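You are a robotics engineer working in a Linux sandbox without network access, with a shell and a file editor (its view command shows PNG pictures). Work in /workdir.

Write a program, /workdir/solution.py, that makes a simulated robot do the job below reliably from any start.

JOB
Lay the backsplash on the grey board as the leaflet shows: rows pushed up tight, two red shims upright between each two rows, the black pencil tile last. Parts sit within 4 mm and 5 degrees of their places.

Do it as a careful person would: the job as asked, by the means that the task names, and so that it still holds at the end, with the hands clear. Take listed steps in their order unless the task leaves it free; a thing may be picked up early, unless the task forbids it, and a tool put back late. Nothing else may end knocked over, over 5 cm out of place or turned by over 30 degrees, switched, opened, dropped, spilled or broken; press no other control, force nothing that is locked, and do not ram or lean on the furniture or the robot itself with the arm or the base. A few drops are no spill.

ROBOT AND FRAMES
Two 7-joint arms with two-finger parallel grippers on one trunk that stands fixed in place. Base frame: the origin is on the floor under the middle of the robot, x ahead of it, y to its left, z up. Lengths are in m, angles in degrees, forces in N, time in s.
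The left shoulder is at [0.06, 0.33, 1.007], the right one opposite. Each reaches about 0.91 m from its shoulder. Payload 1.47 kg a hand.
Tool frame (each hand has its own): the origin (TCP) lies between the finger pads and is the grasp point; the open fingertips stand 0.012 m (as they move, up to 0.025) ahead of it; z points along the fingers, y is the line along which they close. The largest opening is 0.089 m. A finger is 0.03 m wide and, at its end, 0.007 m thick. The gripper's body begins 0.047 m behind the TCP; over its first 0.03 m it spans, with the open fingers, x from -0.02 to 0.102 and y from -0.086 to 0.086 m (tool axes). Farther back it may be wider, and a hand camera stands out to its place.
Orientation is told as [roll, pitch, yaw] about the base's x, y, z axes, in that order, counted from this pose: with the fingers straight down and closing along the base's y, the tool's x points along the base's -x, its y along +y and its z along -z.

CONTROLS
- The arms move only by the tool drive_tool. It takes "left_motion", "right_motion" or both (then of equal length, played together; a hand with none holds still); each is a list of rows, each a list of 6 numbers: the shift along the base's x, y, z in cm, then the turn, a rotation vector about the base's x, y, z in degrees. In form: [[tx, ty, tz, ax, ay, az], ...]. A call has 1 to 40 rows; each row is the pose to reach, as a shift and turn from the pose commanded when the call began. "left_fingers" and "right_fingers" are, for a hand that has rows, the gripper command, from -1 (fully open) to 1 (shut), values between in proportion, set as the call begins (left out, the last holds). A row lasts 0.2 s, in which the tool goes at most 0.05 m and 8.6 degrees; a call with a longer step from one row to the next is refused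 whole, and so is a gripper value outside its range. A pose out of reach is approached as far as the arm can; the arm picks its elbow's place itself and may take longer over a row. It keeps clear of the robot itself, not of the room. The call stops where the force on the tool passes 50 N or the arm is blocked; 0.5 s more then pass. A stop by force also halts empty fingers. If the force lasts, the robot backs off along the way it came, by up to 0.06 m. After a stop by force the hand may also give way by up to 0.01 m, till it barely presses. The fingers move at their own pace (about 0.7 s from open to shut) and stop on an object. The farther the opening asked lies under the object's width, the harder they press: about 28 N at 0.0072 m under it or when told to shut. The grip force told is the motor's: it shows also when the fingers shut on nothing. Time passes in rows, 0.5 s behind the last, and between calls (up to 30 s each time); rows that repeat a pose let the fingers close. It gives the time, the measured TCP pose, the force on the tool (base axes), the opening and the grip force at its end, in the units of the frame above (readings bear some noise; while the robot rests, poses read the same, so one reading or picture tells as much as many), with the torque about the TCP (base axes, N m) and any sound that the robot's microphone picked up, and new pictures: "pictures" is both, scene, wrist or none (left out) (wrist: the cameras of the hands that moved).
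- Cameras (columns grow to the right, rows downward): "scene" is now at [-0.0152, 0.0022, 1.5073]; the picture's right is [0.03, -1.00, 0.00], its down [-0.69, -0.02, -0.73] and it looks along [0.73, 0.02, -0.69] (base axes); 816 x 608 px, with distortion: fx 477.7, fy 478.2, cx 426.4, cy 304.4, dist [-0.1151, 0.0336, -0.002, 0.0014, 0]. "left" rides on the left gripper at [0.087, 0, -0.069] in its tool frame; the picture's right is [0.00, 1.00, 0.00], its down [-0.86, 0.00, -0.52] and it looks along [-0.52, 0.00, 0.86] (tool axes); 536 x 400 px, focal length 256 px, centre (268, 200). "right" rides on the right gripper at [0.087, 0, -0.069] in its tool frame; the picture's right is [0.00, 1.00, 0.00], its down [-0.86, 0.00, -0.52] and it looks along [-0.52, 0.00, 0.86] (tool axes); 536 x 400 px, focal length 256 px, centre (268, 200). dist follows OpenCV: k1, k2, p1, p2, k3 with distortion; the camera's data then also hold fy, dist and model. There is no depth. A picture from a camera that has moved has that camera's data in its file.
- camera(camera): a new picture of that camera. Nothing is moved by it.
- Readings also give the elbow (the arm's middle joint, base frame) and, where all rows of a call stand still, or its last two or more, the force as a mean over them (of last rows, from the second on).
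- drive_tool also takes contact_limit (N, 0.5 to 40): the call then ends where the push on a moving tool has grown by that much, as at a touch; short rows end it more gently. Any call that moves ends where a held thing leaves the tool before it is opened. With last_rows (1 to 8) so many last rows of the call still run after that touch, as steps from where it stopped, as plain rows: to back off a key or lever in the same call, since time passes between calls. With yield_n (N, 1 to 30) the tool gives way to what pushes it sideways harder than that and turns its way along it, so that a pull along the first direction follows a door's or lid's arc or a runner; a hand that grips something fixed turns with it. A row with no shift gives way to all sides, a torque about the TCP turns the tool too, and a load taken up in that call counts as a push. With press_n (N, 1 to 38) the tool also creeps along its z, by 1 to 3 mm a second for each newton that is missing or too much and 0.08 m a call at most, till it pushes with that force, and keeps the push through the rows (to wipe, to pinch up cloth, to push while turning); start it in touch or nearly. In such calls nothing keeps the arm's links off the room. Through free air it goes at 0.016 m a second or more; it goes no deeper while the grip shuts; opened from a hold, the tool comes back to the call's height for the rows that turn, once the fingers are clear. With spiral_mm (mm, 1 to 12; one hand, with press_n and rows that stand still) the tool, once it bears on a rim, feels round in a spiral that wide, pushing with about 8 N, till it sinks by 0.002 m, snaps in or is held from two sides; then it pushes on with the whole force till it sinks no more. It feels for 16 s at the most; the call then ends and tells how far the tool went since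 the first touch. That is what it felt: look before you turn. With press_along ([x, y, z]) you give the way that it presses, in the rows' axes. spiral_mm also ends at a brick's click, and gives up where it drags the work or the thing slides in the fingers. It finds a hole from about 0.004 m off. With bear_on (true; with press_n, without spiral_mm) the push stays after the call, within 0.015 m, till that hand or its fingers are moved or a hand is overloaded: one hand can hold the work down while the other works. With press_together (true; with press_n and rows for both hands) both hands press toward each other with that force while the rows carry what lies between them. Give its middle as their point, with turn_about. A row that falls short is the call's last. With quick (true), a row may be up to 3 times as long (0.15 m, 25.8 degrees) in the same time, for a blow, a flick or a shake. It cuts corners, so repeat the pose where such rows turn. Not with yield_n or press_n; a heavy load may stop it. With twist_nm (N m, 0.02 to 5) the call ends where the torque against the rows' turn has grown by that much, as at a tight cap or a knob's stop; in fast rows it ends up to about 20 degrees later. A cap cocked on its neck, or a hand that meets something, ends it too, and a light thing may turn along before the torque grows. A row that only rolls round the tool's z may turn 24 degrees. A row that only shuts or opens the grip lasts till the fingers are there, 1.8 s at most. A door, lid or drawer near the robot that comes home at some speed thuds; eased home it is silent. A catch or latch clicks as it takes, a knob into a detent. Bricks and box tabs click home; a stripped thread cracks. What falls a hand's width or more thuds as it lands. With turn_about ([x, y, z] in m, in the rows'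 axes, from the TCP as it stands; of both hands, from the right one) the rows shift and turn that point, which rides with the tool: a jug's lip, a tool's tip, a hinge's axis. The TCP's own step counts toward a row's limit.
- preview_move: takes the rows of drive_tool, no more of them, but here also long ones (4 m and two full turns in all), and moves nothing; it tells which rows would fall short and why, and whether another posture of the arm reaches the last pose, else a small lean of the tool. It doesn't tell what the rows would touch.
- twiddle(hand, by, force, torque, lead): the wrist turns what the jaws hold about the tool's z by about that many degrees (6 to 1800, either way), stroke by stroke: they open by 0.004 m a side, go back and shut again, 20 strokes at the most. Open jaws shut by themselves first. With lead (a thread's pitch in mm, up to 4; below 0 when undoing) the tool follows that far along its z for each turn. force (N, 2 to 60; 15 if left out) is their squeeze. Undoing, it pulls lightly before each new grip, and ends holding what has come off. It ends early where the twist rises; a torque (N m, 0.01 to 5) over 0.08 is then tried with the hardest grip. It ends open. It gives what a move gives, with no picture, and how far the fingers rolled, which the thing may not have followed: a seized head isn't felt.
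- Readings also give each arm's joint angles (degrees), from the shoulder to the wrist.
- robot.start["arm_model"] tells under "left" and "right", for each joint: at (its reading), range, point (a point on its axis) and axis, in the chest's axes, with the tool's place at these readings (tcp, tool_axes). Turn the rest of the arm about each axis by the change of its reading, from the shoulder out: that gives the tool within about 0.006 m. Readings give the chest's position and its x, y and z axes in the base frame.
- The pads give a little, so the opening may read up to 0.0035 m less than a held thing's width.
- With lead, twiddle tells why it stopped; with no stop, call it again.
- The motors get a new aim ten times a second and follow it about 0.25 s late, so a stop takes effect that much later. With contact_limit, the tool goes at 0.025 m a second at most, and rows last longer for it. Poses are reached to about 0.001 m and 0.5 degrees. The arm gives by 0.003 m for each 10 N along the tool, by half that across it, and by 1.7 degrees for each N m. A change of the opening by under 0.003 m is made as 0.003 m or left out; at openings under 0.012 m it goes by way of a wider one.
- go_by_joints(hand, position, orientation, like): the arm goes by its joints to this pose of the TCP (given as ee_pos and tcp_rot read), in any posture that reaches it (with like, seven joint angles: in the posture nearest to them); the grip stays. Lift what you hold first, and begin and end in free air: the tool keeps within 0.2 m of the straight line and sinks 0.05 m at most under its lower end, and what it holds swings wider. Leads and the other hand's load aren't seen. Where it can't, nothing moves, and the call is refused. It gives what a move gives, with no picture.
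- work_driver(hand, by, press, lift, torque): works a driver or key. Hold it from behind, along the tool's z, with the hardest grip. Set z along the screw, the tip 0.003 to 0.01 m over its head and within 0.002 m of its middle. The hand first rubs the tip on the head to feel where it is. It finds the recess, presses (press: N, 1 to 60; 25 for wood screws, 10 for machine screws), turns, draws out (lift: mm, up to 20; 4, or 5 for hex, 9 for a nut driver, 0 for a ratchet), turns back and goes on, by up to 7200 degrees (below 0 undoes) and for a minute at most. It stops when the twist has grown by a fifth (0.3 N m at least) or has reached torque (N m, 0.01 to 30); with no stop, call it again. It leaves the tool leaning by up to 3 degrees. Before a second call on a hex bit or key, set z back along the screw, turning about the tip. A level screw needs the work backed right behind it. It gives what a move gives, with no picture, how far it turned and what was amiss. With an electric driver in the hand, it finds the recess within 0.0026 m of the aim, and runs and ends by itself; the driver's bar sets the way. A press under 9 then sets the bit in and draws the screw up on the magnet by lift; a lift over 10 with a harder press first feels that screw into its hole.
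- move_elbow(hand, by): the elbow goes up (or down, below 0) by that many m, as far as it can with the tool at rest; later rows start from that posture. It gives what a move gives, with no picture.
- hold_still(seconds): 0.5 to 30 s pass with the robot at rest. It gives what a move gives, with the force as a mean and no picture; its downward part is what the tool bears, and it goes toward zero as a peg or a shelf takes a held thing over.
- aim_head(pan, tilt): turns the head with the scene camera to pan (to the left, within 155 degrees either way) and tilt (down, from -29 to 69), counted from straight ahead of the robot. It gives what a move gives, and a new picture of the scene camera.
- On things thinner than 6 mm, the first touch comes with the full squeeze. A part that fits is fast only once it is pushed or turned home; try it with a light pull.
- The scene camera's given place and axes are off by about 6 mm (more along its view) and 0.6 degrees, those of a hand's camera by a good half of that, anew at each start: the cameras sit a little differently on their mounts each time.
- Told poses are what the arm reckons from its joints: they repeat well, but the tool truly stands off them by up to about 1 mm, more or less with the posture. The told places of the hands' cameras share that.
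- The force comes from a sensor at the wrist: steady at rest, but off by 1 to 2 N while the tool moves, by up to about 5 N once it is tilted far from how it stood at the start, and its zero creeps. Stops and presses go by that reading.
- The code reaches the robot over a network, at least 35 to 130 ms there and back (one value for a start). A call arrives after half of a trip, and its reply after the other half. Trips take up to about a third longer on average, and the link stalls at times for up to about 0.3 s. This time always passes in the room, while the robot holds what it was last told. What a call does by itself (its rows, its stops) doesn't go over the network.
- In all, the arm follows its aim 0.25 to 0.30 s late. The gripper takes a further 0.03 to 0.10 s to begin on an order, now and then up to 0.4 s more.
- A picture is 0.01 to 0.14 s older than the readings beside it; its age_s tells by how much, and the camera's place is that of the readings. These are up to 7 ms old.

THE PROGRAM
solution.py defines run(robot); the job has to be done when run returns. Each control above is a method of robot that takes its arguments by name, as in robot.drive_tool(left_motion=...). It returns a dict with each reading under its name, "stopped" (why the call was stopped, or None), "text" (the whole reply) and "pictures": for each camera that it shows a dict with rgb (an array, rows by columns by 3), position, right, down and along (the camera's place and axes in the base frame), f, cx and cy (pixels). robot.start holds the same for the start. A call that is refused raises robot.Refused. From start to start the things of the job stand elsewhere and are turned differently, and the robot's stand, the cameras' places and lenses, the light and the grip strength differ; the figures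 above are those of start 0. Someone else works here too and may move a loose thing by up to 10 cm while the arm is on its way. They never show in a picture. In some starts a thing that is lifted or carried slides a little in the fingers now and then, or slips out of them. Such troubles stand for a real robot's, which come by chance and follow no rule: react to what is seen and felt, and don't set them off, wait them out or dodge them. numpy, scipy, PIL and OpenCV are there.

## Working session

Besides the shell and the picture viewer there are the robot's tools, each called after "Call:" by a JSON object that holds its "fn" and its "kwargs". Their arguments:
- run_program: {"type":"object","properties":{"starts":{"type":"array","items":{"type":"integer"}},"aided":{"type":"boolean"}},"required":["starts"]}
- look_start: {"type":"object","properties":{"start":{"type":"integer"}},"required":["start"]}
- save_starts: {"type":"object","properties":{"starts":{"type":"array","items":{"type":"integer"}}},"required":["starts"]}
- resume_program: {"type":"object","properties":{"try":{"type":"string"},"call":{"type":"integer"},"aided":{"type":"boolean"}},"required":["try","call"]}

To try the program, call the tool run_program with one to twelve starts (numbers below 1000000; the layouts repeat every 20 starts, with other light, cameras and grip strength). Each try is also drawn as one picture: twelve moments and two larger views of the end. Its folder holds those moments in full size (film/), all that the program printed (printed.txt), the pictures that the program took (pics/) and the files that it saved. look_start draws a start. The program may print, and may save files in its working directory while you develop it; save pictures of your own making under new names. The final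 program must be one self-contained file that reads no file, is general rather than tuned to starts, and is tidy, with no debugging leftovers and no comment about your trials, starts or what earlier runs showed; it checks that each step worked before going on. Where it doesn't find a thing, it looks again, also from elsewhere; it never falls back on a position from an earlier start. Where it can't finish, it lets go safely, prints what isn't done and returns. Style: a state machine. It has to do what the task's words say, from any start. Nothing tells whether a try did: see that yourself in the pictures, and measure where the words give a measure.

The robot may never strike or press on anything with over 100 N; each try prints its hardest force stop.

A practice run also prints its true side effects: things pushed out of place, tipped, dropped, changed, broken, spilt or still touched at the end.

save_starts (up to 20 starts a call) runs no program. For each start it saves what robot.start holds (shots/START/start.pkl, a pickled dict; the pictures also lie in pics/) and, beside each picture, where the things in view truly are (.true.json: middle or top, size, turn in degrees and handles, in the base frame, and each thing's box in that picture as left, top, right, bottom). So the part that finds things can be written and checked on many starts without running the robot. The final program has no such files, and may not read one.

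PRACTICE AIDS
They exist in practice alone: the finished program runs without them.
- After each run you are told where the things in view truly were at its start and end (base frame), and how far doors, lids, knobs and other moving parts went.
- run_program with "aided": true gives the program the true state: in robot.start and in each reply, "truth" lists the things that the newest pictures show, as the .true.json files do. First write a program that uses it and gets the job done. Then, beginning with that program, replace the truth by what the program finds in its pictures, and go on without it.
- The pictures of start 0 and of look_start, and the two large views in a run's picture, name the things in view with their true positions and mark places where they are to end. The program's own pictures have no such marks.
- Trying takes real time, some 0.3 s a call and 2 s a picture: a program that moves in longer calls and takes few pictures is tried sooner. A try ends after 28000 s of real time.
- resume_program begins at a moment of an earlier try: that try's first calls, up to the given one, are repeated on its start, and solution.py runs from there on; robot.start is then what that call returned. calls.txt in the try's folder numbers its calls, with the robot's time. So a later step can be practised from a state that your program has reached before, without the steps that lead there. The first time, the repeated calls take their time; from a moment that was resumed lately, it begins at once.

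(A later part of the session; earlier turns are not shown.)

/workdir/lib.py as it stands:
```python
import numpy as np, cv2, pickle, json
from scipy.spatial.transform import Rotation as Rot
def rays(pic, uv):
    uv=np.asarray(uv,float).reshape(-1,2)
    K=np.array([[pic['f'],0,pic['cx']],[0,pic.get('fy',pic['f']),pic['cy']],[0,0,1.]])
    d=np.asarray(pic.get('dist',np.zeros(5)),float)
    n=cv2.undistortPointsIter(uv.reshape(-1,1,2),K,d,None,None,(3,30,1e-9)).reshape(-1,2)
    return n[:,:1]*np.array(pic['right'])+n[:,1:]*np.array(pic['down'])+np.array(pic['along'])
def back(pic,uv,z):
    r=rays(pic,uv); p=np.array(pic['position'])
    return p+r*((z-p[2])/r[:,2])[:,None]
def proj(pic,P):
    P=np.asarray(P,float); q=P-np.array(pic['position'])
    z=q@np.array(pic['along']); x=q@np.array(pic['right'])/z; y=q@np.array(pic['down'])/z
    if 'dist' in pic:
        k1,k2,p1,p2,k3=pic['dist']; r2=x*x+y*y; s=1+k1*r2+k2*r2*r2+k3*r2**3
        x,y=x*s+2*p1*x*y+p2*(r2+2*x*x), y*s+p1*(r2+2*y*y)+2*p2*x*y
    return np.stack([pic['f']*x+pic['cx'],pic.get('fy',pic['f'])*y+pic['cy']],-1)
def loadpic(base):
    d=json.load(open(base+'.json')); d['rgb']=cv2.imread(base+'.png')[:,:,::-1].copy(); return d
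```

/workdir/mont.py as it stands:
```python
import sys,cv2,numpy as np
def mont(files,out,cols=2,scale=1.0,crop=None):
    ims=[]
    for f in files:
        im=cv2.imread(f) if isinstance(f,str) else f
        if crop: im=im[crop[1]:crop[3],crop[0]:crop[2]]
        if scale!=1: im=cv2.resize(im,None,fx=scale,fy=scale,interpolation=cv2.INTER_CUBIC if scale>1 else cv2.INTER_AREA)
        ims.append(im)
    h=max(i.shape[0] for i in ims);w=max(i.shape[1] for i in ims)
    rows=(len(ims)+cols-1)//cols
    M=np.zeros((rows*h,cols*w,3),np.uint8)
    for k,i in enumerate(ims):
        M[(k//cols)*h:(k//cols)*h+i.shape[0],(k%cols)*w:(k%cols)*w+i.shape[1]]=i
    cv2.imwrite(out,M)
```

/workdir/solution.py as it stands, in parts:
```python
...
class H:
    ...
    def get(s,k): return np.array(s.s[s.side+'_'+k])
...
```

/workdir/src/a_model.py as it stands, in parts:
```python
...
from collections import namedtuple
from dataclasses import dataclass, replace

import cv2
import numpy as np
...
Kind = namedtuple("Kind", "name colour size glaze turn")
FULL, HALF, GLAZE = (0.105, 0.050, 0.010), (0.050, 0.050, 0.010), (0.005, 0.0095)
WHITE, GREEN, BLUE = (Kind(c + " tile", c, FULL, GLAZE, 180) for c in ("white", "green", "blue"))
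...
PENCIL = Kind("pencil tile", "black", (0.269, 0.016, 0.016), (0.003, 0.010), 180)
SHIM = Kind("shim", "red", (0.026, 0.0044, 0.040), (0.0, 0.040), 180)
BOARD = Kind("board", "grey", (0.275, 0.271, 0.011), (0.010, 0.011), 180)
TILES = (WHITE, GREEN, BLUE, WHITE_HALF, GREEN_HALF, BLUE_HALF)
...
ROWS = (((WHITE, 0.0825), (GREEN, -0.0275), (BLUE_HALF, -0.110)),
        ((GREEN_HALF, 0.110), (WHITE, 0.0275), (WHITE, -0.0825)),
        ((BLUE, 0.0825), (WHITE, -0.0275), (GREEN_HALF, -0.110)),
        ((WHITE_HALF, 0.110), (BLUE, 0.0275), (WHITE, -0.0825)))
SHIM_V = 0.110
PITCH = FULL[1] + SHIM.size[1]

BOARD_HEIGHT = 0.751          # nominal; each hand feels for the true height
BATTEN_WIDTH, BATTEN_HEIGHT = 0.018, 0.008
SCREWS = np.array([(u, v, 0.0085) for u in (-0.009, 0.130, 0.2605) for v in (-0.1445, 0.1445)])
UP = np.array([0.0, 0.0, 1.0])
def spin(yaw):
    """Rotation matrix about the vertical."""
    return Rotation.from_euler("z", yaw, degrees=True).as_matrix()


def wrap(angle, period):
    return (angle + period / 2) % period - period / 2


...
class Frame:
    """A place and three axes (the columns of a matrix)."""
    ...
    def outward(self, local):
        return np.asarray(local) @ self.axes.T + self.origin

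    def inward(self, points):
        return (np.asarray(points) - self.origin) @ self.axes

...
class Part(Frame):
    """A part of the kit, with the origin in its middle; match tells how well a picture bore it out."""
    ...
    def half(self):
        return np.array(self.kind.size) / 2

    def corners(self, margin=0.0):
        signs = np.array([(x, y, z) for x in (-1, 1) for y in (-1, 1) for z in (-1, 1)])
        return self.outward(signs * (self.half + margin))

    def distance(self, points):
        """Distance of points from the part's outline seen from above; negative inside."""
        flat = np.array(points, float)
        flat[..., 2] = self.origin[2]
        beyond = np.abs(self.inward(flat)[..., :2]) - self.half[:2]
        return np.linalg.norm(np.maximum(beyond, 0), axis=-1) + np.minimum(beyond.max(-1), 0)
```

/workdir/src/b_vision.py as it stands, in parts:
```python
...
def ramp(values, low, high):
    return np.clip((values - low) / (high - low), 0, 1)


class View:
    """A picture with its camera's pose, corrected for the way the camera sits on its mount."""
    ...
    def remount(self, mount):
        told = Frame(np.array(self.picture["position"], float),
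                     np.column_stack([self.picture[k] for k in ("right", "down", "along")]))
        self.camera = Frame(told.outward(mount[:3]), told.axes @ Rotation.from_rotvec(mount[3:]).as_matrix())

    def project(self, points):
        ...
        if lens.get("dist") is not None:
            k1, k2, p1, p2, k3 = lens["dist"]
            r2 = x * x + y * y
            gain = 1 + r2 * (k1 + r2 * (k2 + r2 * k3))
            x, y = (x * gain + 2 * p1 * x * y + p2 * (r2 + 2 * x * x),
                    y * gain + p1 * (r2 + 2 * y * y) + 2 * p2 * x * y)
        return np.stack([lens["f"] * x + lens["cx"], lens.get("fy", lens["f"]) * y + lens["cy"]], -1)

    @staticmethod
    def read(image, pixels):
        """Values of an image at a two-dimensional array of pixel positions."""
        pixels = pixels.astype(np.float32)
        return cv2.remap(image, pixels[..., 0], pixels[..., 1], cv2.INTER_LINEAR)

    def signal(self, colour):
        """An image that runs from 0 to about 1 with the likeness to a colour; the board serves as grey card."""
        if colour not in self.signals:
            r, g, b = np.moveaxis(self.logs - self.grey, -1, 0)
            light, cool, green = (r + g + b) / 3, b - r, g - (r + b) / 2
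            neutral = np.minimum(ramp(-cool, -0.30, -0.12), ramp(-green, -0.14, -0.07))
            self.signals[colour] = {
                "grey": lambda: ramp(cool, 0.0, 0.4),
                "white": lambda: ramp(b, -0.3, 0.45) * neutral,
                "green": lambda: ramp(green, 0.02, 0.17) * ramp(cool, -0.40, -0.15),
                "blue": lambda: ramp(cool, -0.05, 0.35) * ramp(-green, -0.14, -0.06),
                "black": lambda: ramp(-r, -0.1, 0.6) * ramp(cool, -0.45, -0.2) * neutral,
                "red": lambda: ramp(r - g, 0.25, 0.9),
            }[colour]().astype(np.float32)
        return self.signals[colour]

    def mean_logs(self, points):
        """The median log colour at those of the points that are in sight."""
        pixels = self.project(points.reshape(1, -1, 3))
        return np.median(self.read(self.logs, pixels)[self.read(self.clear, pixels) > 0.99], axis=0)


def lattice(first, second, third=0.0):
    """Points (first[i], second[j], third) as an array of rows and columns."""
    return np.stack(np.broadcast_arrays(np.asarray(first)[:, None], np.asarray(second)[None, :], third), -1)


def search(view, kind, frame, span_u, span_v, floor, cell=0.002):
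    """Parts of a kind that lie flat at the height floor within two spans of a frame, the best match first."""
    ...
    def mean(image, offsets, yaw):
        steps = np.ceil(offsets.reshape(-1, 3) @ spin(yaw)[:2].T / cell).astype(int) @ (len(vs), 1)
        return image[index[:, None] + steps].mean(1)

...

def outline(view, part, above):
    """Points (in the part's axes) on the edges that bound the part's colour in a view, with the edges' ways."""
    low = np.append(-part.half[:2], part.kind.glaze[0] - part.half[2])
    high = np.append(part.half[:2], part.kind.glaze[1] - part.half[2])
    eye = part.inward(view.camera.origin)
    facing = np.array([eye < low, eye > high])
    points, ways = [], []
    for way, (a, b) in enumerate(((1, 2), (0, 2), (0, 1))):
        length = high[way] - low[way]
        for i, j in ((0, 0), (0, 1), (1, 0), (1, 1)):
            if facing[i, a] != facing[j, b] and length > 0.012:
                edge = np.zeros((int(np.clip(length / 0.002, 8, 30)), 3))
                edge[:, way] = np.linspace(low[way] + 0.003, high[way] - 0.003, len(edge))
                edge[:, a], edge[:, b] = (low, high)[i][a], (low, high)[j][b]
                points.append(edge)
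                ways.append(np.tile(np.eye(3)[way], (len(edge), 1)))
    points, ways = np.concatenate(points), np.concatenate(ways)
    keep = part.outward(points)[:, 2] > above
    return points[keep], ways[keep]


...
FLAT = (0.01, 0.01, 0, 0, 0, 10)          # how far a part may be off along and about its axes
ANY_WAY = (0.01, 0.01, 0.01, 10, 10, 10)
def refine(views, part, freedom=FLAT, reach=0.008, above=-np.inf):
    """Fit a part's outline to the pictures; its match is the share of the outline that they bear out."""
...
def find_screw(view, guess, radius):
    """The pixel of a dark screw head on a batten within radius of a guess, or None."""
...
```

```bash
cd /workdir && cat > src/c_arm.py <<'EOF'

# ------------------------------------------------------------------------------------------------------- arms
# A pose is (x, y, z, heading, tilt).  The heading points from the fingers to the hand camera, and the tilt leans
# the hand away from that side, about the line along which the fingers close.

WIDEST = 0.0889
FINGER_WIDTH, FINGER_THICKNESS = 0.031, 0.007
LONGEST_STRETCH = 0.628       # from the shoulder to the wrist


class Setback(Exception):
    """A step went otherwise than planned; the job looks at the bench anew."""


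def pose_at(point, heading, tilt=0.0):
    return np.append(point, (heading, tilt))


def raised(pose, by):
    return pose + (0, 0, by, 0, 0)


def at_height(pose, z):
    return raised(pose, z - pose[2])


def tool_frame(position, orientation):
    return Frame(np.array(position, float),
                 Rotation.from_euler("xyz", orientation, degrees=True).as_matrix() * (-1, 1, -1))


def frame_of(pose):
    return tool_frame(pose[:3], (0, pose[4], pose[3] + 180))


def fingertip(opening):
    """How far the fingertips stand ahead of the grasp point."""
    return np.interp(opening, (0, 0.004, 0.018, 0.031, 0.05, 0.067, 0.089),
                     (0.0245, 0.0251, 0.0257, 0.0251, 0.0231, 0.0198, 0.0127))


def hang(opening, tilt):
    """How far the lowest corner of the fingers lies under the grasp point."""
    return fingertip(opening) * np.cos(np.radians(tilt)) + FINGER_WIDTH / 2 * abs(np.sin(np.radians(tilt)))


class Arm:
    """One arm with its gripper and camera.  It keeps track of the pose that the motors were last told."""

    def __init__(self, robot, side):
        self.robot, self.side = robot, side
        self.sign = 1 if side == "left" else -1
        self.shoulder = np.array([0.06, 0.33 * self.sign, 1.007])
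        self.rest_pose = np.array([0.30, 0.42 * self.sign, 1.02, 0, 0])
        self.reply = robot.start
        self.pose = self.told = self.grey = None
        self.mount = np.zeros(6)

    def reading(self, name):
        return np.array(self.reply[f"{self.side}_{name}"], float)

    @property
    def tool(self):
        return tool_frame(self.reading("ee_pos"), self.reading("tcp_rot"))

    @property
    def opening(self):
        return float(self.reading("grip_width"))

    def stretch(self, pose):
        """The distance from the shoulder to the wrist joint at a pose."""
        axis = frame_of(pose).axes[:, 2]
        flange = pose[:3] - 0.247 * axis - self.shoulder
        across = flange - (flange @ axis) * axis
        return np.linalg.norm(flange - 0.076 * across / np.linalg.norm(across))

    def home(self):
        """Go by the joints to the resting pose, with the elbow up and the wrist in the middle of its range."""
        self.reply = self.robot.go_by_joints(hand=self.side, position=self.rest_pose[:3].tolist(),
                                             orientation=[0, 0, 180], like=[-20, -45, 0, 145, 0, 80, -20])
        self.pose, self.told = self.rest_pose, frame_of(self.rest_pose)
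        if np.linalg.norm(self.tool.origin - self.pose[:3]) > 0.005:
            self.pose, self.told = pose_at(self.tool.origin, self.tool.yaw), self.tool

    def rest(self):
        """Leave the bench free for the other arm and for the head camera."""
        if not np.allclose(self.pose, self.rest_pose):
            self.glide(at_height(self.pose, max(self.pose[2], 0.86)), self.rest_pose)

    def drive(self, poses, opening=None, look=False, **options):
        """Play one row for each pose; tells why the arm was stopped, if it was."""
        if opening is not None:
            options[f"{self.side}_fingers"] = float(np.clip(1 - 2 * opening / WIDEST, -1, 1))
        while poses:
            count = 1
            while count < min(len(poses), 40) and abs(poses[count][3] - self.pose[3]) < 150:
                count += 1
            batch, poses = poses[:count], poses[count:]
            options[f"{self.side}_motion"] = [
                np.append((tool.origin - self.told.origin) * 100,
                          Rotation.from_matrix(tool.axes @ self.told.axes.T).as_rotvec(degrees=True)).tolist()
                for tool in map(frame_of, batch)]
            self.reply = self.robot.drive_tool(pictures="wrist" if look and not poses else "none", **options)
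            self.follow(batch, bearing="press_n" in options)
            if self.reply["stopped"]:
                return self.reply["stopped"]
        return None

    def follow(self, batch, bearing):
        """Bring the record of the told pose up to date after a call."""
        tool, self.pose, path = self.tool, batch[-1], np.array([self.pose] + batch)
        if self.reply["stopped"]:
            path = np.concatenate([np.linspace(a, b, 20) for a, b in zip(path, path[1:])])
            misses = np.linalg.norm(path[:, :3] - tool.origin, axis=1) + 0.002 * abs(wrap(path[:, 3] - tool.yaw, 360))
            self.pose = path[misses.argmin()]
        self.told = frame_of(self.pose)
        if not bearing and np.linalg.norm(self.reading("ft_force")) < 3.5:
            error = tool.origin - self.told.origin
            self.told = Frame(self.told.origin + error * np.where(abs(error) > 0.0015, 1, 0.2), self.told.axes)
            if Rotation.from_matrix(tool.axes @ self.told.axes.T).magnitude() > np.radians(0.9):
                self.told.axes = tool.axes

    def glide(self, *waypoints, opening=None, look=False):
        """Move through free air, easing in and out of each waypoint."""
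        poses, start = [], self.pose
        for goal in waypoints:
            change = goal - start
            count = int(np.ceil(max(np.linalg.norm(change[:3]) / 0.028, np.linalg.norm(change[3:]) / 5.2)))
            shares = np.linspace(0, 1, count + (count == 1) + 1)[1:]
            poses += [start + change * s * s * (3 - 2 * s) for s in shares]
            start = goal
        stopped = self.drive(poses + [start], opening, look)
        if stopped:
            raise Setback(f"the {self.side} arm was stopped: {stopped}")
        if np.linalg.norm(self.tool.origin - start[:3]) > 0.008:
            raise Setback(f"the {self.side} arm fell short of its aim")
        return self.view() if look else None

    def creep(self, *waypoints, step=0.001, **options):
        """Move slowly along straight lines; tells why the arm was stopped, if it was."""
        poses, start = [], self.pose
        for goal in waypoints:
            change = goal - start
            count = int(np.ceil(max(np.linalg.norm(change[:3]) / step, np.linalg.norm(change[3:]) / 0.7, 1)))
            poses += list(np.linspace(start, goal, count + 1)[1:])
            start = goal
        return self.drive(poses, **options)

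    def feel(self, *waypoints, step=0.001, limit=3.0):
        """Creep until something is touched; tells whether it was."""
        return bool(self.creep(*waypoints, step=step, contact_limit=limit))

    def set_fingers(self, opening):
        self.drive([self.pose] * 4, opening)

    def view(self):
        """The hand camera's picture in the last reply, with the fingers masked."""
        gap, tip = self.opening / 2 - 0.001, fingertip(self.opening)
        blocks = ((0.0165, 0.0135, -0.03, tip + 0.001), (0.020, 0.024, -0.04, -0.008), (0.022, 0.06, -0.05, -0.024))
        hidden = [self.tool.outward([(x, sign * y, z) for x in (-half, half) for y in (gap, gap + thick) for z in zs])
                  for sign in (-1, 1) for half, thick, *zs in blocks]
        return View(self.reply["pictures"][self.side], self.mount, self.grey, hidden)

EOF
cat > t_hand.py <<'EOF'
import sys,json,pickle,time,re
exec(open('src/a_model.py').read()+open('src/b_vision.py').read()+open('src/c_arm.py').read())
from lib import loadpic
from mont import mont
np.set_printoptions(precision=4,suppress=True,linewidth=170)
def handview(base,w,mount=np.zeros(6),grey=None):
    pic=loadpic(base); side=base.split('_')[-1]
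    class R: start={}
    a=Arm(R,side); C=np.column_stack([pic[k] for k in('right','down','along')])
    Ct=np.column_stack([[0,1,0],[-0.857,0,-0.515],[-0.515,0,0.857]])
    A=C@np.linalg.inv(Ct); p=np.array(pic['position'])-A@[0.087,0,-0.069]
    a.reply={side+'_ee_pos':p,side+'_tcp_rot':Rotation.from_matrix(A*(-1,1,-1)).as_euler('xyz',degrees=True),side+'_grip_width':w,'pictures':{side:pic}}
    a.mount=mount; a.grey=grey
    return a.view()
def draw(v,parts,s=2):
    im=v.picture['rgb'][...,::-1].copy(); im[v.clear<1]=im[v.clear<1]//2+np.array([60,0,60],np.uint8)
    im=cv2.resize(im,None,fx=s,fy=s,interpolation=cv2.INTER_CUBIC)
    for p in parts:
        pts,_=outline(v,p,-9)
        for q in v.project(p.outward(pts)): cv2.circle(im,tuple((q*s+(s-1)/2).round().astype(int).tolist()),1,(0,255,255),-1)
    return im
if __name__=='__main__':
    d='runs/006_start2/pics/'; m=np.load('mount_right.npy')
    v=handview(d+'006_right',0.0887,m); grey=v.mean_logs(lattice(np.linspace(0.35,0.55,10),np.linspace(-0.1,0.1,10),0.751)); print(grey)
    ims=[]
    for n,w,P in (('038',0.07,(GREEN,[0.353,-0.293,0.745],-5)),('042',0.05,(GREEN,[0.351,-0.29,0.802],-2)),('043',0.05,(GREEN,[0.361,-0.017,0.802],90)),('050',0.056,(GREEN,[0.361,-0.017,0.756],90)),('059',0.02,(SHIM,[0.615,-0.218,0.764],90)),('061',0.0044,(SHIM,[0.615,-0.218,0.814],90))):
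        v=handview(d+n+'_right',w,m,grey); p=Part(np.array(P[1]),spin(P[2]),P[0])
        for fr in (FLAT,ANY_WAY):
            t=time.time(); r=refine([v],p,fr,above=0.765 if P[0] is SHIM else -9); print(n,r.origin,Rotation.from_matrix(r.axes).as_euler('xyz',degrees=True).round(1),round(r.match,2),round(time.time()-t,2))
        ims.append(draw(v,[r]))
    mont(ims,'v/a.png',3,0.6)
EOF
python3 t_hand.py
```

```text
[4.8544 4.8301 4.8055]
038 [ 0.3497 -0.2914  0.745 ] [ 0.   0.  -2.1] 1.0 0.02
038 [ 0.35   -0.2914  0.7453] [-0.3 -1.2 -2.1] 1.0 0.01
042 [ 0.35   -0.2915  0.802 ] [ 0.   0.  -1.6] 0.82 0.02
042 [ 0.3494 -0.2913  0.8014] [-0.5  1.1 -1.4] 0.98 0.02
043 [ 0.3604 -0.0164  0.802 ] [ 0.   0.  89.9] 0.88 0.02
043 [ 0.3607 -0.0169  0.8011] [ 0.4  0.1 89.9] 0.94 0.01
050 [ 0.3626 -0.017   0.756 ] [ 0.   0.  90.3] 0.49 0.02
050 [ 0.3621 -0.017   0.7565] [ 3.1  1.1 91.1] 1.0 0.01
059 [ 0.6155 -0.21    0.764 ] [ 0.   0.  90.9] 1.0 0.02
059 [ 0.6156 -0.2093  0.7604] [-0.4 -7.8 90.7] 0.98 0.01
061 [ 0.6155 -0.2253  0.814 ] [ 0.   0.  89.7] 1.0 0.01
061 [ 0.6154 -0.2249  0.8141] [-0.6  1.  89.8] 1.0 0.01
```

View /workdir/v/a.png

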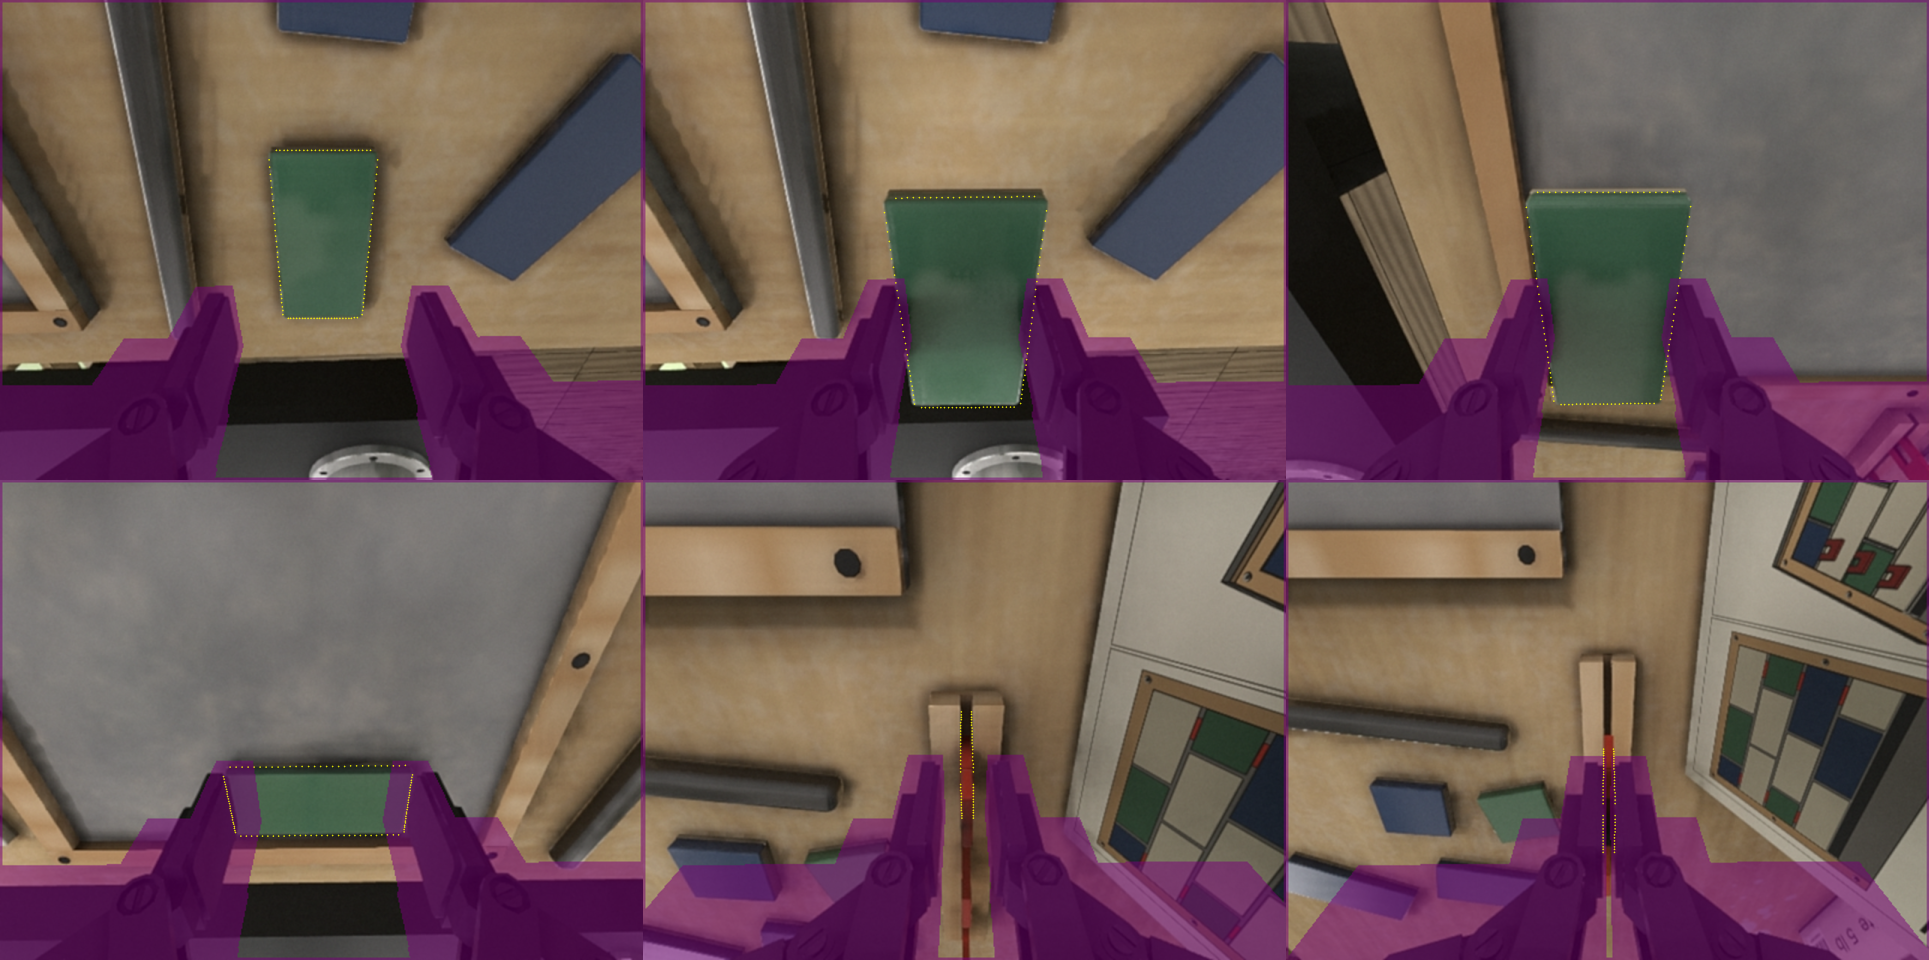

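```bash
cd /workdir && python3 - <<'EOF'
import re
s=open('src/a_model.py').read()
s=s.replace('SHIM = Kind("shim", "red", (0.026, 0.0044, 0.040), (0.0, 0.040), 180)','SHIM = Kind("shim", "red", (0.0044, 0.026, 0.040), (0.0, 0.040), 180)')
s=s.replace('PITCH = FULL[1] + SHIM.size[1]','PITCH = FULL[1] + SHIM.size[0]')
s=s.replace('from dataclasses import dataclass, replace\n','from dataclasses import dataclass, replace\nfrom enum import Enum, auto\n')
open('src/a_model.py','w').write(s)
s=open('src/c_arm.py').read()
s=s.replace('(0.022, 0.06, -0.05, -0.024)','(0.020, 0.035, -0.05, -0.028)')
open('src/c_arm.py','w').write(s)
s=open('src/b_vision.py').read()
s=s.replace('''    @staticmethod
    def read(''','''    def along_ray(self, point, z):
        """The point at height z that the camera sees in line with the given one."""
        ray = point - self.camera.origin
        return point + ray * (z - point[2]) / ray[2]

    @staticmethod
    def read(''')
s=s.replace('ramp(-r, -0.1, 0.6)','ramp(-r, 0.0, 0.7)')
s=s.replace('''def outline(view''','''def red_patches(view, frame, span_u, span_v, z, cell=0.001):
    """The middles of the shim-sized red patches within two spans of a frame, taken to lie at height z."""
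    points = frame.outward(lattice(np.arange(*span_u, cell), np.arange(*span_v, cell)))
    points[..., 2] = z
    pixels = view.project(points)
    red = (view.read(view.signal("red"), pixels) > 0.35) & (view.read(view.clear, pixels) > 0.99)
    count, labels = cv2.connectedComponents(cv2.morphologyEx(red.astype(np.uint8), cv2.MORPH_CLOSE, np.ones((5, 5))))
    patches = [points[labels == label] for label in range(1, count)]
    return [patch.mean(0) for patch in patches if 0.0001 < len(patch) * cell ** 2 < 0.003]


def outline(view''')
open('src/b_vision.py','w').write(s)
EOF
cat > src/d_bench.py <<'EOF'

# ------------------------------------------------------------------------------------------------------ bench

GAP = 0.011                   # a row is laid this far from the one before it, which leaves room for a finger
SPAN_U, SPAN_V = (-0.07, 0.36), (-0.58, 0.58)
LEAST_ROOM, AMPLE_ROOM = FINGER_THICKNESS + 0.0035, FINGER_THICKNESS + 0.011


@dataclass(eq=False)
class Slot:
    """A part's place in the pattern.  The part is first set down slack farther from the near batten."""
    kind: Kind
    row: int
    u: float
    v: float
    slack: float
    part: Part = None
    tight: bool = False

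    @property
    def yaw(self):
        return 0 if self.kind is SHIM else 90

    @property
    def backed(self):
        """Whether something stops the part when it is pushed: the batten, a shim or, for the pencil, the last row."""
        return self.row == 0 or abs(self.v) + self.kind.size[0] / 2 > SHIM_V

    def __str__(self):
        return f"{self.kind.name} of row {self.row + 1} at {self.v * 1000:+.0f} mm"


def pattern():
    """The slots row by row, in the order of the work; the pencil tile makes a row of its own."""
    rows, play = [], GAP - SHIM.size[0]
    for row, tiles in enumerate(ROWS):
        near = row * PITCH
        slots = [Slot(kind, row, near + FULL[1] / 2, v, play if row else GAP) for kind, v in tiles]
        if row:
            slots += [Slot(SHIM, row, near - SHIM.size[0] / 2, v, play / 2) for v in (SHIM_V, -SHIM_V)]
        rows.append(slots)
    far = (len(ROWS) - 1) * PITCH + FULL[1]
    return rows + [[Slot(PENCIL, len(ROWS), far + PENCIL.size[1] / 2, 0.0, GAP)]]


class Bench:
    """What is known of the bench: the board, the racks, the loose parts and the filled slots."""

    def __init__(self, board):
        self.board = board
        self.rows = pattern()
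        self.slots = [slot for row in self.rows for slot in row]
        self.loose, self.racks = [], []

    @property
    def table(self):
        return self.board.origin[2] - BOARD.size[2]

    @property
    def laid(self):
        return [slot.part for slot in self.slots if slot.part]

    def block(self, u, v, length, width, top):
        """A fixed thing that stands on the table and reaches top above the grey face."""
        height = top + BOARD.size[2]
        kind = Kind("fixture", None, (length, width, height), None, 180)
        return Part(self.board.outward((u, v, top - height / 2)), self.board.axes, kind)

    @property
    def fixtures(self):
        (length, width, _), wide = BOARD.size, BATTEN_WIDTH
        sides = [self.block((length - wide) / 2, sign * (width + wide) / 2, length + wide, wide, BATTEN_HEIGHT)
                 for sign in (-1, 1)]
        return sides + self.racks + [self.block(-wide / 2, 0, wide, width, BATTEN_HEIGHT),
                                     self.block(length / 2, 0, length, width, 0)]

    def target(self, slot, slack=0.0):
        """The slot's part as it is to lie."""
        return Part(self.board.outward((slot.u + slack, slot.v, slot.kind.size[2] / 2)),
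                    spin(self.board.yaw + slot.yaw), slot.kind)

    def error(self, slot):
        """How far the slot's part is from its place: along u, along v and in yaw."""
        u, v, _ = self.board.inward(slot.part.origin)
        return u - slot.u, v - slot.v, wrap(slot.part.yaw - self.board.yaw - slot.yaw, slot.kind.turn)

    def floor(self, point):
        """The height of the table or the board under a point."""
        return self.board.origin[2] if self.fixtures[-1].distance(point) < 0 else self.table

    def clearance(self, points, height, apart_from):
        """Distances of points from all that reaches above a height; fingers are thicker farther up."""
        distances = [np.full(points.shape[:-1], 1.0)]
        for thing in self.fixtures + self.loose + self.laid:
            rise = thing.top - height
            if thing is not apart_from and rise > 0.0005 and thing.distance(points.mean((0, 1))) < 0.2:
                distances.append(thing.distance(points) - np.interp(rise, (0.012, 0.016, 0.036, 0.045), (0, 0.004, 0.004, 0.016)))
        return np.min(distances, 0)

    def room(self, part, heading, offset, height):
        """The free width beside a part, on its worse side, for fingers whose tips go down to a height."""
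        along = offset + np.linspace(-1, 1, 13) * (FINGER_WIDTH / 2 + 0.002)
        widths = np.arange(0, AMPLE_ROOM, 0.0005)
        frame = Frame(part.origin, spin(heading))
        free = np.min([self.clearance(frame.outward(lattice(along, sign * (part.half[1] + widths))), height, part)
                       for sign in (-1, 1)], axis=(0, 1)) > 0
        return AMPLE_ROOM if free.all() else widths[free.argmin()]

    def clear_of_leaflet(self, pose):
        """Whether the hand camera stays in front of the leaflet, which leans back behind the board."""
        corners = frame_of(pose).outward([(x, y, z) for x, z in ((0.105, -0.045), (0.115, -0.09)) for y in (-0.03, 0.03)])
        u, v, h = self.board.inward(corners).T
        return bool(np.all((u < 0.328 + h / 2) | (abs(v) > 0.27)))

EOF
cat > src/e_job.py <<'EOF'

# -------------------------------------------------------------------------------------------------------- job

CARRY_HEIGHT = 0.052          # of a carried part's underside above the board, which clears the standing shims
TILTS = (0, 10, 20, 28)
GOOD_MATCH = 0.7
SETBACKS_ALLOWED = 12

Grip = namedtuple("Grip", "cost arm pose room")


class State(Enum):
    FIND_BOARD = auto()
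    CALIBRATE = auto()
    SURVEY = auto()
    CHOOSE = auto()
    APPROACH = auto()
    FREE = auto()
    GRIP = auto()
    CARRY = auto()
    SET_DOWN = auto()
    INSPECT = auto()
    PUSH = auto()
    CHECK = auto()
    RECOVER = auto()
    FINISH = auto()
    DONE = auto()


class Job:
    """The state machine: each state has a method of its name, which returns the next state."""

    def __init__(self, robot):
        self.robot = robot
        self.arms = [Arm(robot, "left"), Arm(robot, "right")]
        self.head_mount, self.head_grey, self.head_view = np.zeros(6), None, None
        self.bench = None
        self.arm = self.slot = self.part = self.plan = self.held = None
        self.rows_checked = self.setbacks = self.looks = self.checks = 0

    def run(self):
        state = State.FIND_BOARD
        while state is not State.DONE:
            try:
                state = getattr(self, state.name.lower())()
            except (Setback, self.robot.Refused) as setback:
                print(f"Setback in {state.name}: {setback}")
                self.setbacks += 1
                state = State.DONE if state is State.FINISH else State.RECOVER

    # -- getting to know the bench

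    def find_board(self):
        for arm in self.arms:
            arm.home()
        base = Frame(np.zeros(3), np.eye(3))
        for pan, tilt in ((0, 55), (20, 45), (-20, 45), (0, 65)):
            view = View(self.robot.aim_head(pan=pan, tilt=tilt)["pictures"]["scene"])
            view.grey = view.mean_logs(lattice(np.arange(0.35, 0.75, 0.01), np.arange(-0.45, 0.45, 0.01), BOARD_HEIGHT))
            for found in search(view, BOARD, base, (0.3, 0.8), (-0.35, 0.35), BOARD_HEIGHT - BOARD.size[2], 0.004):
                board = Frame(found.origin, spin(wrap(found.yaw, 90)))
                board.origin = board.outward((-BOARD.size[0] / 2, 0, BOARD.size[2] / 2))
                if len(self.screws_in(view, board, 0.012)) >= 4:
                    self.bench, self.head_view = Bench(board), view
                    self.head_grey = self.grey_card(view)
                    return State.CALIBRATE
        print("The board was not found.")
        return State.FINISH

    @staticmethod
    def screws_in(view, board, radius):
        found = [(screw, find_screw(view, board.outward(screw), radius)) for screw in SCREWS]
        return [(screw, pixel) for screw, pixel in found if pixel is not None]

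    def grey_card(self, view):
        return view.mean_logs(self.bench.board.outward(lattice(np.linspace(0.03, 0.25, 12), np.linspace(-0.11, 0.11, 12))))

    def calibrate(self):
        """Feel the board's height, then fit its place and the three cameras' mounts to the screws seen."""
        board, heights = self.bench.board, []
        sightings = [(2, self.head_view, self.screws_in(self.head_view, board, 0.012))]
        for index, arm in enumerate(self.arms):
            self.take(arm)
            for u, v, h, heading, tilt in ((0.11, 0.0, 0.19, 0, 20), (0.13, 0.0, 0.18, -90, 15),
                                           (0.13, 0.06, 0.09, -90, 0), (0.07, 0.09, 0.08, 0, 0)):
                pose = pose_at(board.outward((u, v * arm.sign, h)), board.yaw + heading * arm.sign, tilt)
                view = arm.glide(pose, opening=0.0, look=True)
                sightings.append((index, view, self.screws_in(view, board, 0.028)))
                if arm.grey is None:
                    arm.grey = self.grey_card(view)
            arm.glide(at_height(arm.pose, board.origin[2] + hang(0, 0) + 0.012))
            if not arm.feel(raised(arm.pose, -0.03), limit=3.5):
                raise Setback("the board was not felt")
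            heights.append(arm.tool.origin[2] - hang(0, 0))

        def board_of(values):
            return Frame(np.append(board.origin[:2] + values[:2], np.mean(heights)), spin(board.yaw + np.degrees(values[2])))

        def misses(values):
            mounts, placed, result = values[3:].reshape(3, 6), board_of(values), []
            for index, view, screws in sightings:
                view.remount(mounts[index])
                result += [view.project(placed.outward(screw)) - pixel for screw, pixel in screws]
            return np.concatenate(result)

        doubt = np.concatenate([[1, 1, 1], np.tile([0.004] * 3 + [0.007] * 3, 2), [0.007] * 3 + [0.011] * 3])
        values = np.zeros(len(doubt))
        for softness in (5.0, 0.4):
            values = least_squares(lambda x: np.append(misses(x), 0.3 * x / doubt), values,
                                   loss="soft_l1", f_scale=softness, x_scale=0.001).x
        if len(misses(values)) < 40 or np.median(abs(misses(values))) > 0.7:
            raise Setback("the cameras do not agree on the board")
        self.bench.board = board_of(values)
        self.arms[0].mount, self.arms[1].mount, self.head_mount = values[3:].reshape(3, 6)
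        return State.SURVEY

    def survey(self):
        """Find the loose parts with the head camera."""
        for arm in self.arms:
            arm.rest()
        view = View(self.robot.camera(camera="scene")["pictures"]["scene"], self.head_mount, self.head_grey)
        self.bench.loose = self.tiles_in(view, SPAN_U, SPAN_V) + self.shims_in(view)
        return State.CHOOSE

    def tiles_in(self, view, span_u, span_v, kinds=TILES + (PENCIL,)):
        """The tiles in a view, apart from those that are laid."""
        bench, found = self.bench, []
        candidates = [part for kind in kinds for part in search(view, kind, bench.board, span_u, span_v, bench.table)]
        for part in sorted(candidates, key=lambda part: -part.match):
            if part.match < 0.45 or any(other.distance(part.origin) < 0 or part.distance(other.origin) < 0 for other in found):
                continue
            z = bench.floor(part.origin) + part.half[2]
            part = refine([view], replace(part, origin=view.along_ray(part.origin, z)), reach=0.005)
            if part.match > GOOD_MATCH:
                found.append(part)
        return [part for part in found if not any(
            laid.kind.colour == part.kind.colour and laid.distance(part.origin) < 0 for laid in bench.laid)]

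    def shims_in(self, view):
        """The shims that stand in the racks."""
        bench, shims = self.bench, []
        for sign in (-1, 1):
            span_v = sorted((sign * 0.2, sign * 0.45))
            found = []
            for point in red_patches(view, bench.board, (0.26, 0.34), span_v, bench.table + 0.033):
                shim = Part(np.append(point[:2], bench.table + 0.024), bench.board.axes, SHIM)
                found.append(refine([view], shim, (0.01, 0.01, 0, 0, 0, 0), 0.005, above=bench.table + 0.027))
            if len(found) == 3 and len(bench.racks) < 2:
                u, v, _ = bench.board.inward(np.mean([shim.origin for shim in found], 0))
                bench.racks.append(bench.block(u, v, 0.028, 0.164, 0.011))
            shims += found
        return shims

    # -- deciding what comes next

    def choose(self):
        bench = self.bench
        if self.rows_checked == len(bench.rows):
            return State.FINISH
        slots = [slot for row in bench.rows[:self.rows_checked + 1] for slot in row]
        empty = [slot for slot in slots if not slot.part]
        if empty:
            return self.choose_part(empty)
        slack = [slot for slot in slots if slot.kind is not SHIM and not slot.tight]
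        if slack:
            self.slot = min(slack, key=lambda slot: (slot.row, not slot.backed, self.arm is not self.pusher(slot)[0]))
            return State.PUSH
        return State.CHECK

    def choose_part(self, empty):
        """Take the easiest part for one of the empty slots whose turn it is."""
        turn = min((slot.row, slot.kind is SHIM) for slot in empty)
        options = []
        for slot in empty:
            if (slot.row, slot.kind is SHIM) == turn:
                grips = [(self.best_grip(part, slot), part) for part in self.bench.loose if part.kind is slot.kind]
                grips = [(grip, part) for grip, part in grips if grip]
                if not grips:
                    raise Setback(f"no {slot.kind.name} is in sight and in reach")
                grip, part = min(grips, key=lambda option: option[0].cost)
                options.append(((grip.room < LEAST_ROOM, grip.arm is not self.arm, slot.v * grip.arm.sign), slot, part, grip))
        _, self.slot, self.part, self.plan = min(options, key=lambda option: option[0])
        return State.APPROACH

    def reachable(self, arm, pose, lift=0.06):
        return all(arm.stretch(p) < LONGEST_STRETCH and self.bench.clear_of_leaflet(p) for p in (pose, raised(pose, lift)))

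    def grips(self, part):
        """Ways to take a part across its width: (heading, offset along it, height of the fingertips, room)."""
        height = part.top - {SHIM: 0.018, PENCIL: 0.0125}.get(part.kind, 0.0085)
        offsets = (0, -0.01, 0.01, -0.02, 0.02, -0.028, 0.028) if part.kind.size == FULL else (0,)
        for turn in range(0, 180, part.kind.turn):
            heading = wrap(part.yaw + turn, 180)
            for offset in offsets:
                yield heading, offset, height, self.bench.room(part, heading, offset, height)

    def best_grip(self, part, slot):
        """The best way for either arm to take a part such that it also reaches the slot, or None."""
        options, target = [], self.bench.target(slot, slot.slack)
        for heading, offset, height, room in self.grips(part):
            for arm in self.arms:
                for tilt in TILTS:
                    z = height + hang(part.kind.size[1], tilt)
                    pick = at_height(pose_at(part.origin + spin(heading)[:, 0] * offset, heading, tilt), z)
                    turned = self.bench.board.yaw - slot.yaw * arm.sign
                    place = pose_at(target.origin + spin(turned)[:, 0] * offset + (z - part.origin[2]) * UP, turned, tilt)
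                    if self.reachable(arm, pick) and self.reachable(arm, place):
                        cost = (100 * (room < LEAST_ROOM) + 500 * (AMPLE_ROOM - room) + 100 * abs(offset) + 0.1 * tilt
                                + 0.02 * abs(heading) + 10 * np.linalg.norm(part.origin - target.origin)
                                - 20 * min(0, arm.sign * self.bench.board.inward(part.origin)[1]))
                        options.append(Grip(cost, arm, pick, room))
                        break
        return min(options, key=lambda grip: grip.cost, default=None)

    # -- fetching a part

    def take(self, arm):
        """Give the bench to one arm."""
        for other in self.arms:
            if other is not arm:
                other.rest()
        self.arm = arm

    def hover(self, pose, opening, look=False):
        """Bring the empty hand above a pose, passing over all that stands on the bench."""
        arm, clear = self.arm, self.bench.board.origin[2] + CARRY_HEIGHT
        above = at_height(pose, max(clear + hang(0.018, pose[4]), pose[2] + 0.05))
        if arm.pose[2] < clear + hang(0.018, arm.pose[4]) - 0.004:
            arm.glide(at_height(arm.pose, clear + hang(0.018, arm.pose[4])))
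        return arm.glide(above, opening=opening, look=look)

    def measure(self, view, part):
        """A resting part's pose, fitted to a view."""
        if part.kind is SHIM:
            return refine([view], part, (0.01, 0.01, 0, 0, 0, 5), above=part.top - 0.018)
        return refine([view], part)

    def approach(self):
        """Look at the chosen part from close by, for it may have been moved since it was last seen."""
        bench, arm = self.bench, self.plan.arm
        self.take(arm)
        view = self.hover(self.plan.pose, min(self.part.kind.size[1] + 0.03, WIDEST), look=True)
        seen = self.measure(view, self.part)
        if seen.match < GOOD_MATCH:
            raise Setback(f"the {seen.kind.name} is not where it was")
        bench.loose.remove(self.part)
        for index, other in enumerate(bench.loose):
            if other.kind is not SHIM and other.distance(seen.origin) < 0.1:
                near = refine([view], other, (0.003, 0.003, 0, 0, 0, 2), 0.004)
                bench.loose[index] = near if near.match > 0.85 else other
        bench.loose.append(seen)
        self.part, self.plan = seen, self.best_grip(seen, self.slot)
        if not self.plan or self.plan.arm is not arm:
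            return State.CHOOSE
        return State.GRIP if self.plan.room >= LEAST_ROOM else State.FREE

    def free(self):
        """Draw a part that lies too close to its neighbours to where the fingers fit beside it."""
        bench, part = self.bench, self.part
        bottom = part.origin[2] - part.half[2]
        rim = part.outward(lattice(np.linspace(-1, 1, 21) * part.half[0], np.linspace(-1, 1, 7) * part.half[1]))
        least = min(bench.clearance(rim, bottom + 0.007, part).min() - 0.001, 0.003)
        bench.loose.remove(part)
        options = []
        for angle in np.arange(0, 360, 30):
            for length in np.arange(0.005, 0.061, 0.005):
                shift = spin(part.yaw + angle)[:, 0] * length
                if bench.clearance(rim + shift, bottom + 0.007, part).min() < least or (
                        bench.board.inward(part.origin + shift)[0] < min(bench.board.inward(part.origin)[0], 0.0)):
                    break
                room = max(room for *_, room in self.grips(replace(part, origin=part.origin + shift)))
                options.append((min(room, LEAST_ROOM + 0.005) - length / 20, room, shift))
        bench.loose.append(part)
        _, room, shift = max(options, key=lambda option: option[0], default=(0, 0, 0))
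        if room < LEAST_ROOM:
            raise Setback(f"there is no room to free the {part.kind.name}")
        self.drag(part, shift)
        self.plan = self.best_grip(part, self.slot)
        return State.APPROACH if self.plan else State.CHOOSE

    def drag(self, part, shift):
        """Press the shut fingers lightly on a part's top and draw it along."""
        arm, heading = self.arm, wrap(part.yaw, max(part.kind.turn, 90))
        for tilt in TILTS:
            lead = fingertip(0) * np.sin(np.radians(tilt)) - FINGER_WIDTH / 2 * np.cos(np.radians(tilt)) * (tilt > 0)
            pose = at_height(pose_at(part.origin - spin(heading)[:, 0] * lead, heading, tilt), part.top + hang(0, tilt))
            if self.reachable(arm, pose):
                break
        self.hover(pose, 0.0)
        arm.glide(raised(pose, 0.005))
        if not arm.feel(raised(pose, -0.004)):
            raise Setback(f"the {part.kind.name} was not felt")
        overshoot = 1 + 0.001 / np.linalg.norm(shift)
        arm.creep(arm.pose + pose_at(shift * overshoot, 0), arm.pose + pose_at(shift * overshoot, 0), step=0.0015,
                  press_n=3 if part.kind is PENCIL else 5, press_along=[0, 0, -1])
        arm.glide(raised(arm.pose, 0.02))
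        part.origin = part.origin + shift

    def grip(self):
        arm, part, pose, width = self.arm, self.part, self.plan.pose, self.part.kind.size[1]
        above = at_height(pose, part.top + 0.004 + hang(width, pose[4]))
        arm.glide(at_height(pose, arm.pose[2]), above, opening=width + self.plan.room - FINGER_THICKNESS)
        if arm.feel(pose, pose, step=0.0025, limit=4.0) and arm.pose[2] > pose[2] + 0.003:
            raise Setback(f"the fingers met something beside the {part.kind.name}")
        arm.set_fingers(0.0)
        if abs(arm.opening - width + 0.001) > 0.003:
            raise Setback(f"the fingers missed the {part.kind.name}")
        tool = arm.tool
        self.held = Part(tool.inward(part.origin) * (1, 0, 1), tool.axes.T @ spin(pose[3]), part.kind)
        self.bench.loose.remove(part)
        return State.CARRY

    # -- laying it

    def in_hand(self):
        tool = self.arm.tool
        return Part(tool.outward(self.held.origin), tool.axes @ self.held.axes, self.held.kind)

    def pose_for(self, origin, pitch=0.0):
        """The pose that brings the held part's middle to a point, turned as its slot asks and pitched so far."""
        heading = self.bench.board.yaw - self.slot.yaw * self.arm.sign
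        tilt = np.degrees(np.arctan2(self.held.axes[2, 0], self.held.axes[0, 0])) + pitch
        pose = pose_at(np.zeros(3), heading, tilt)
        return pose_at(origin - frame_of(pose).axes @ self.held.origin, heading, tilt)

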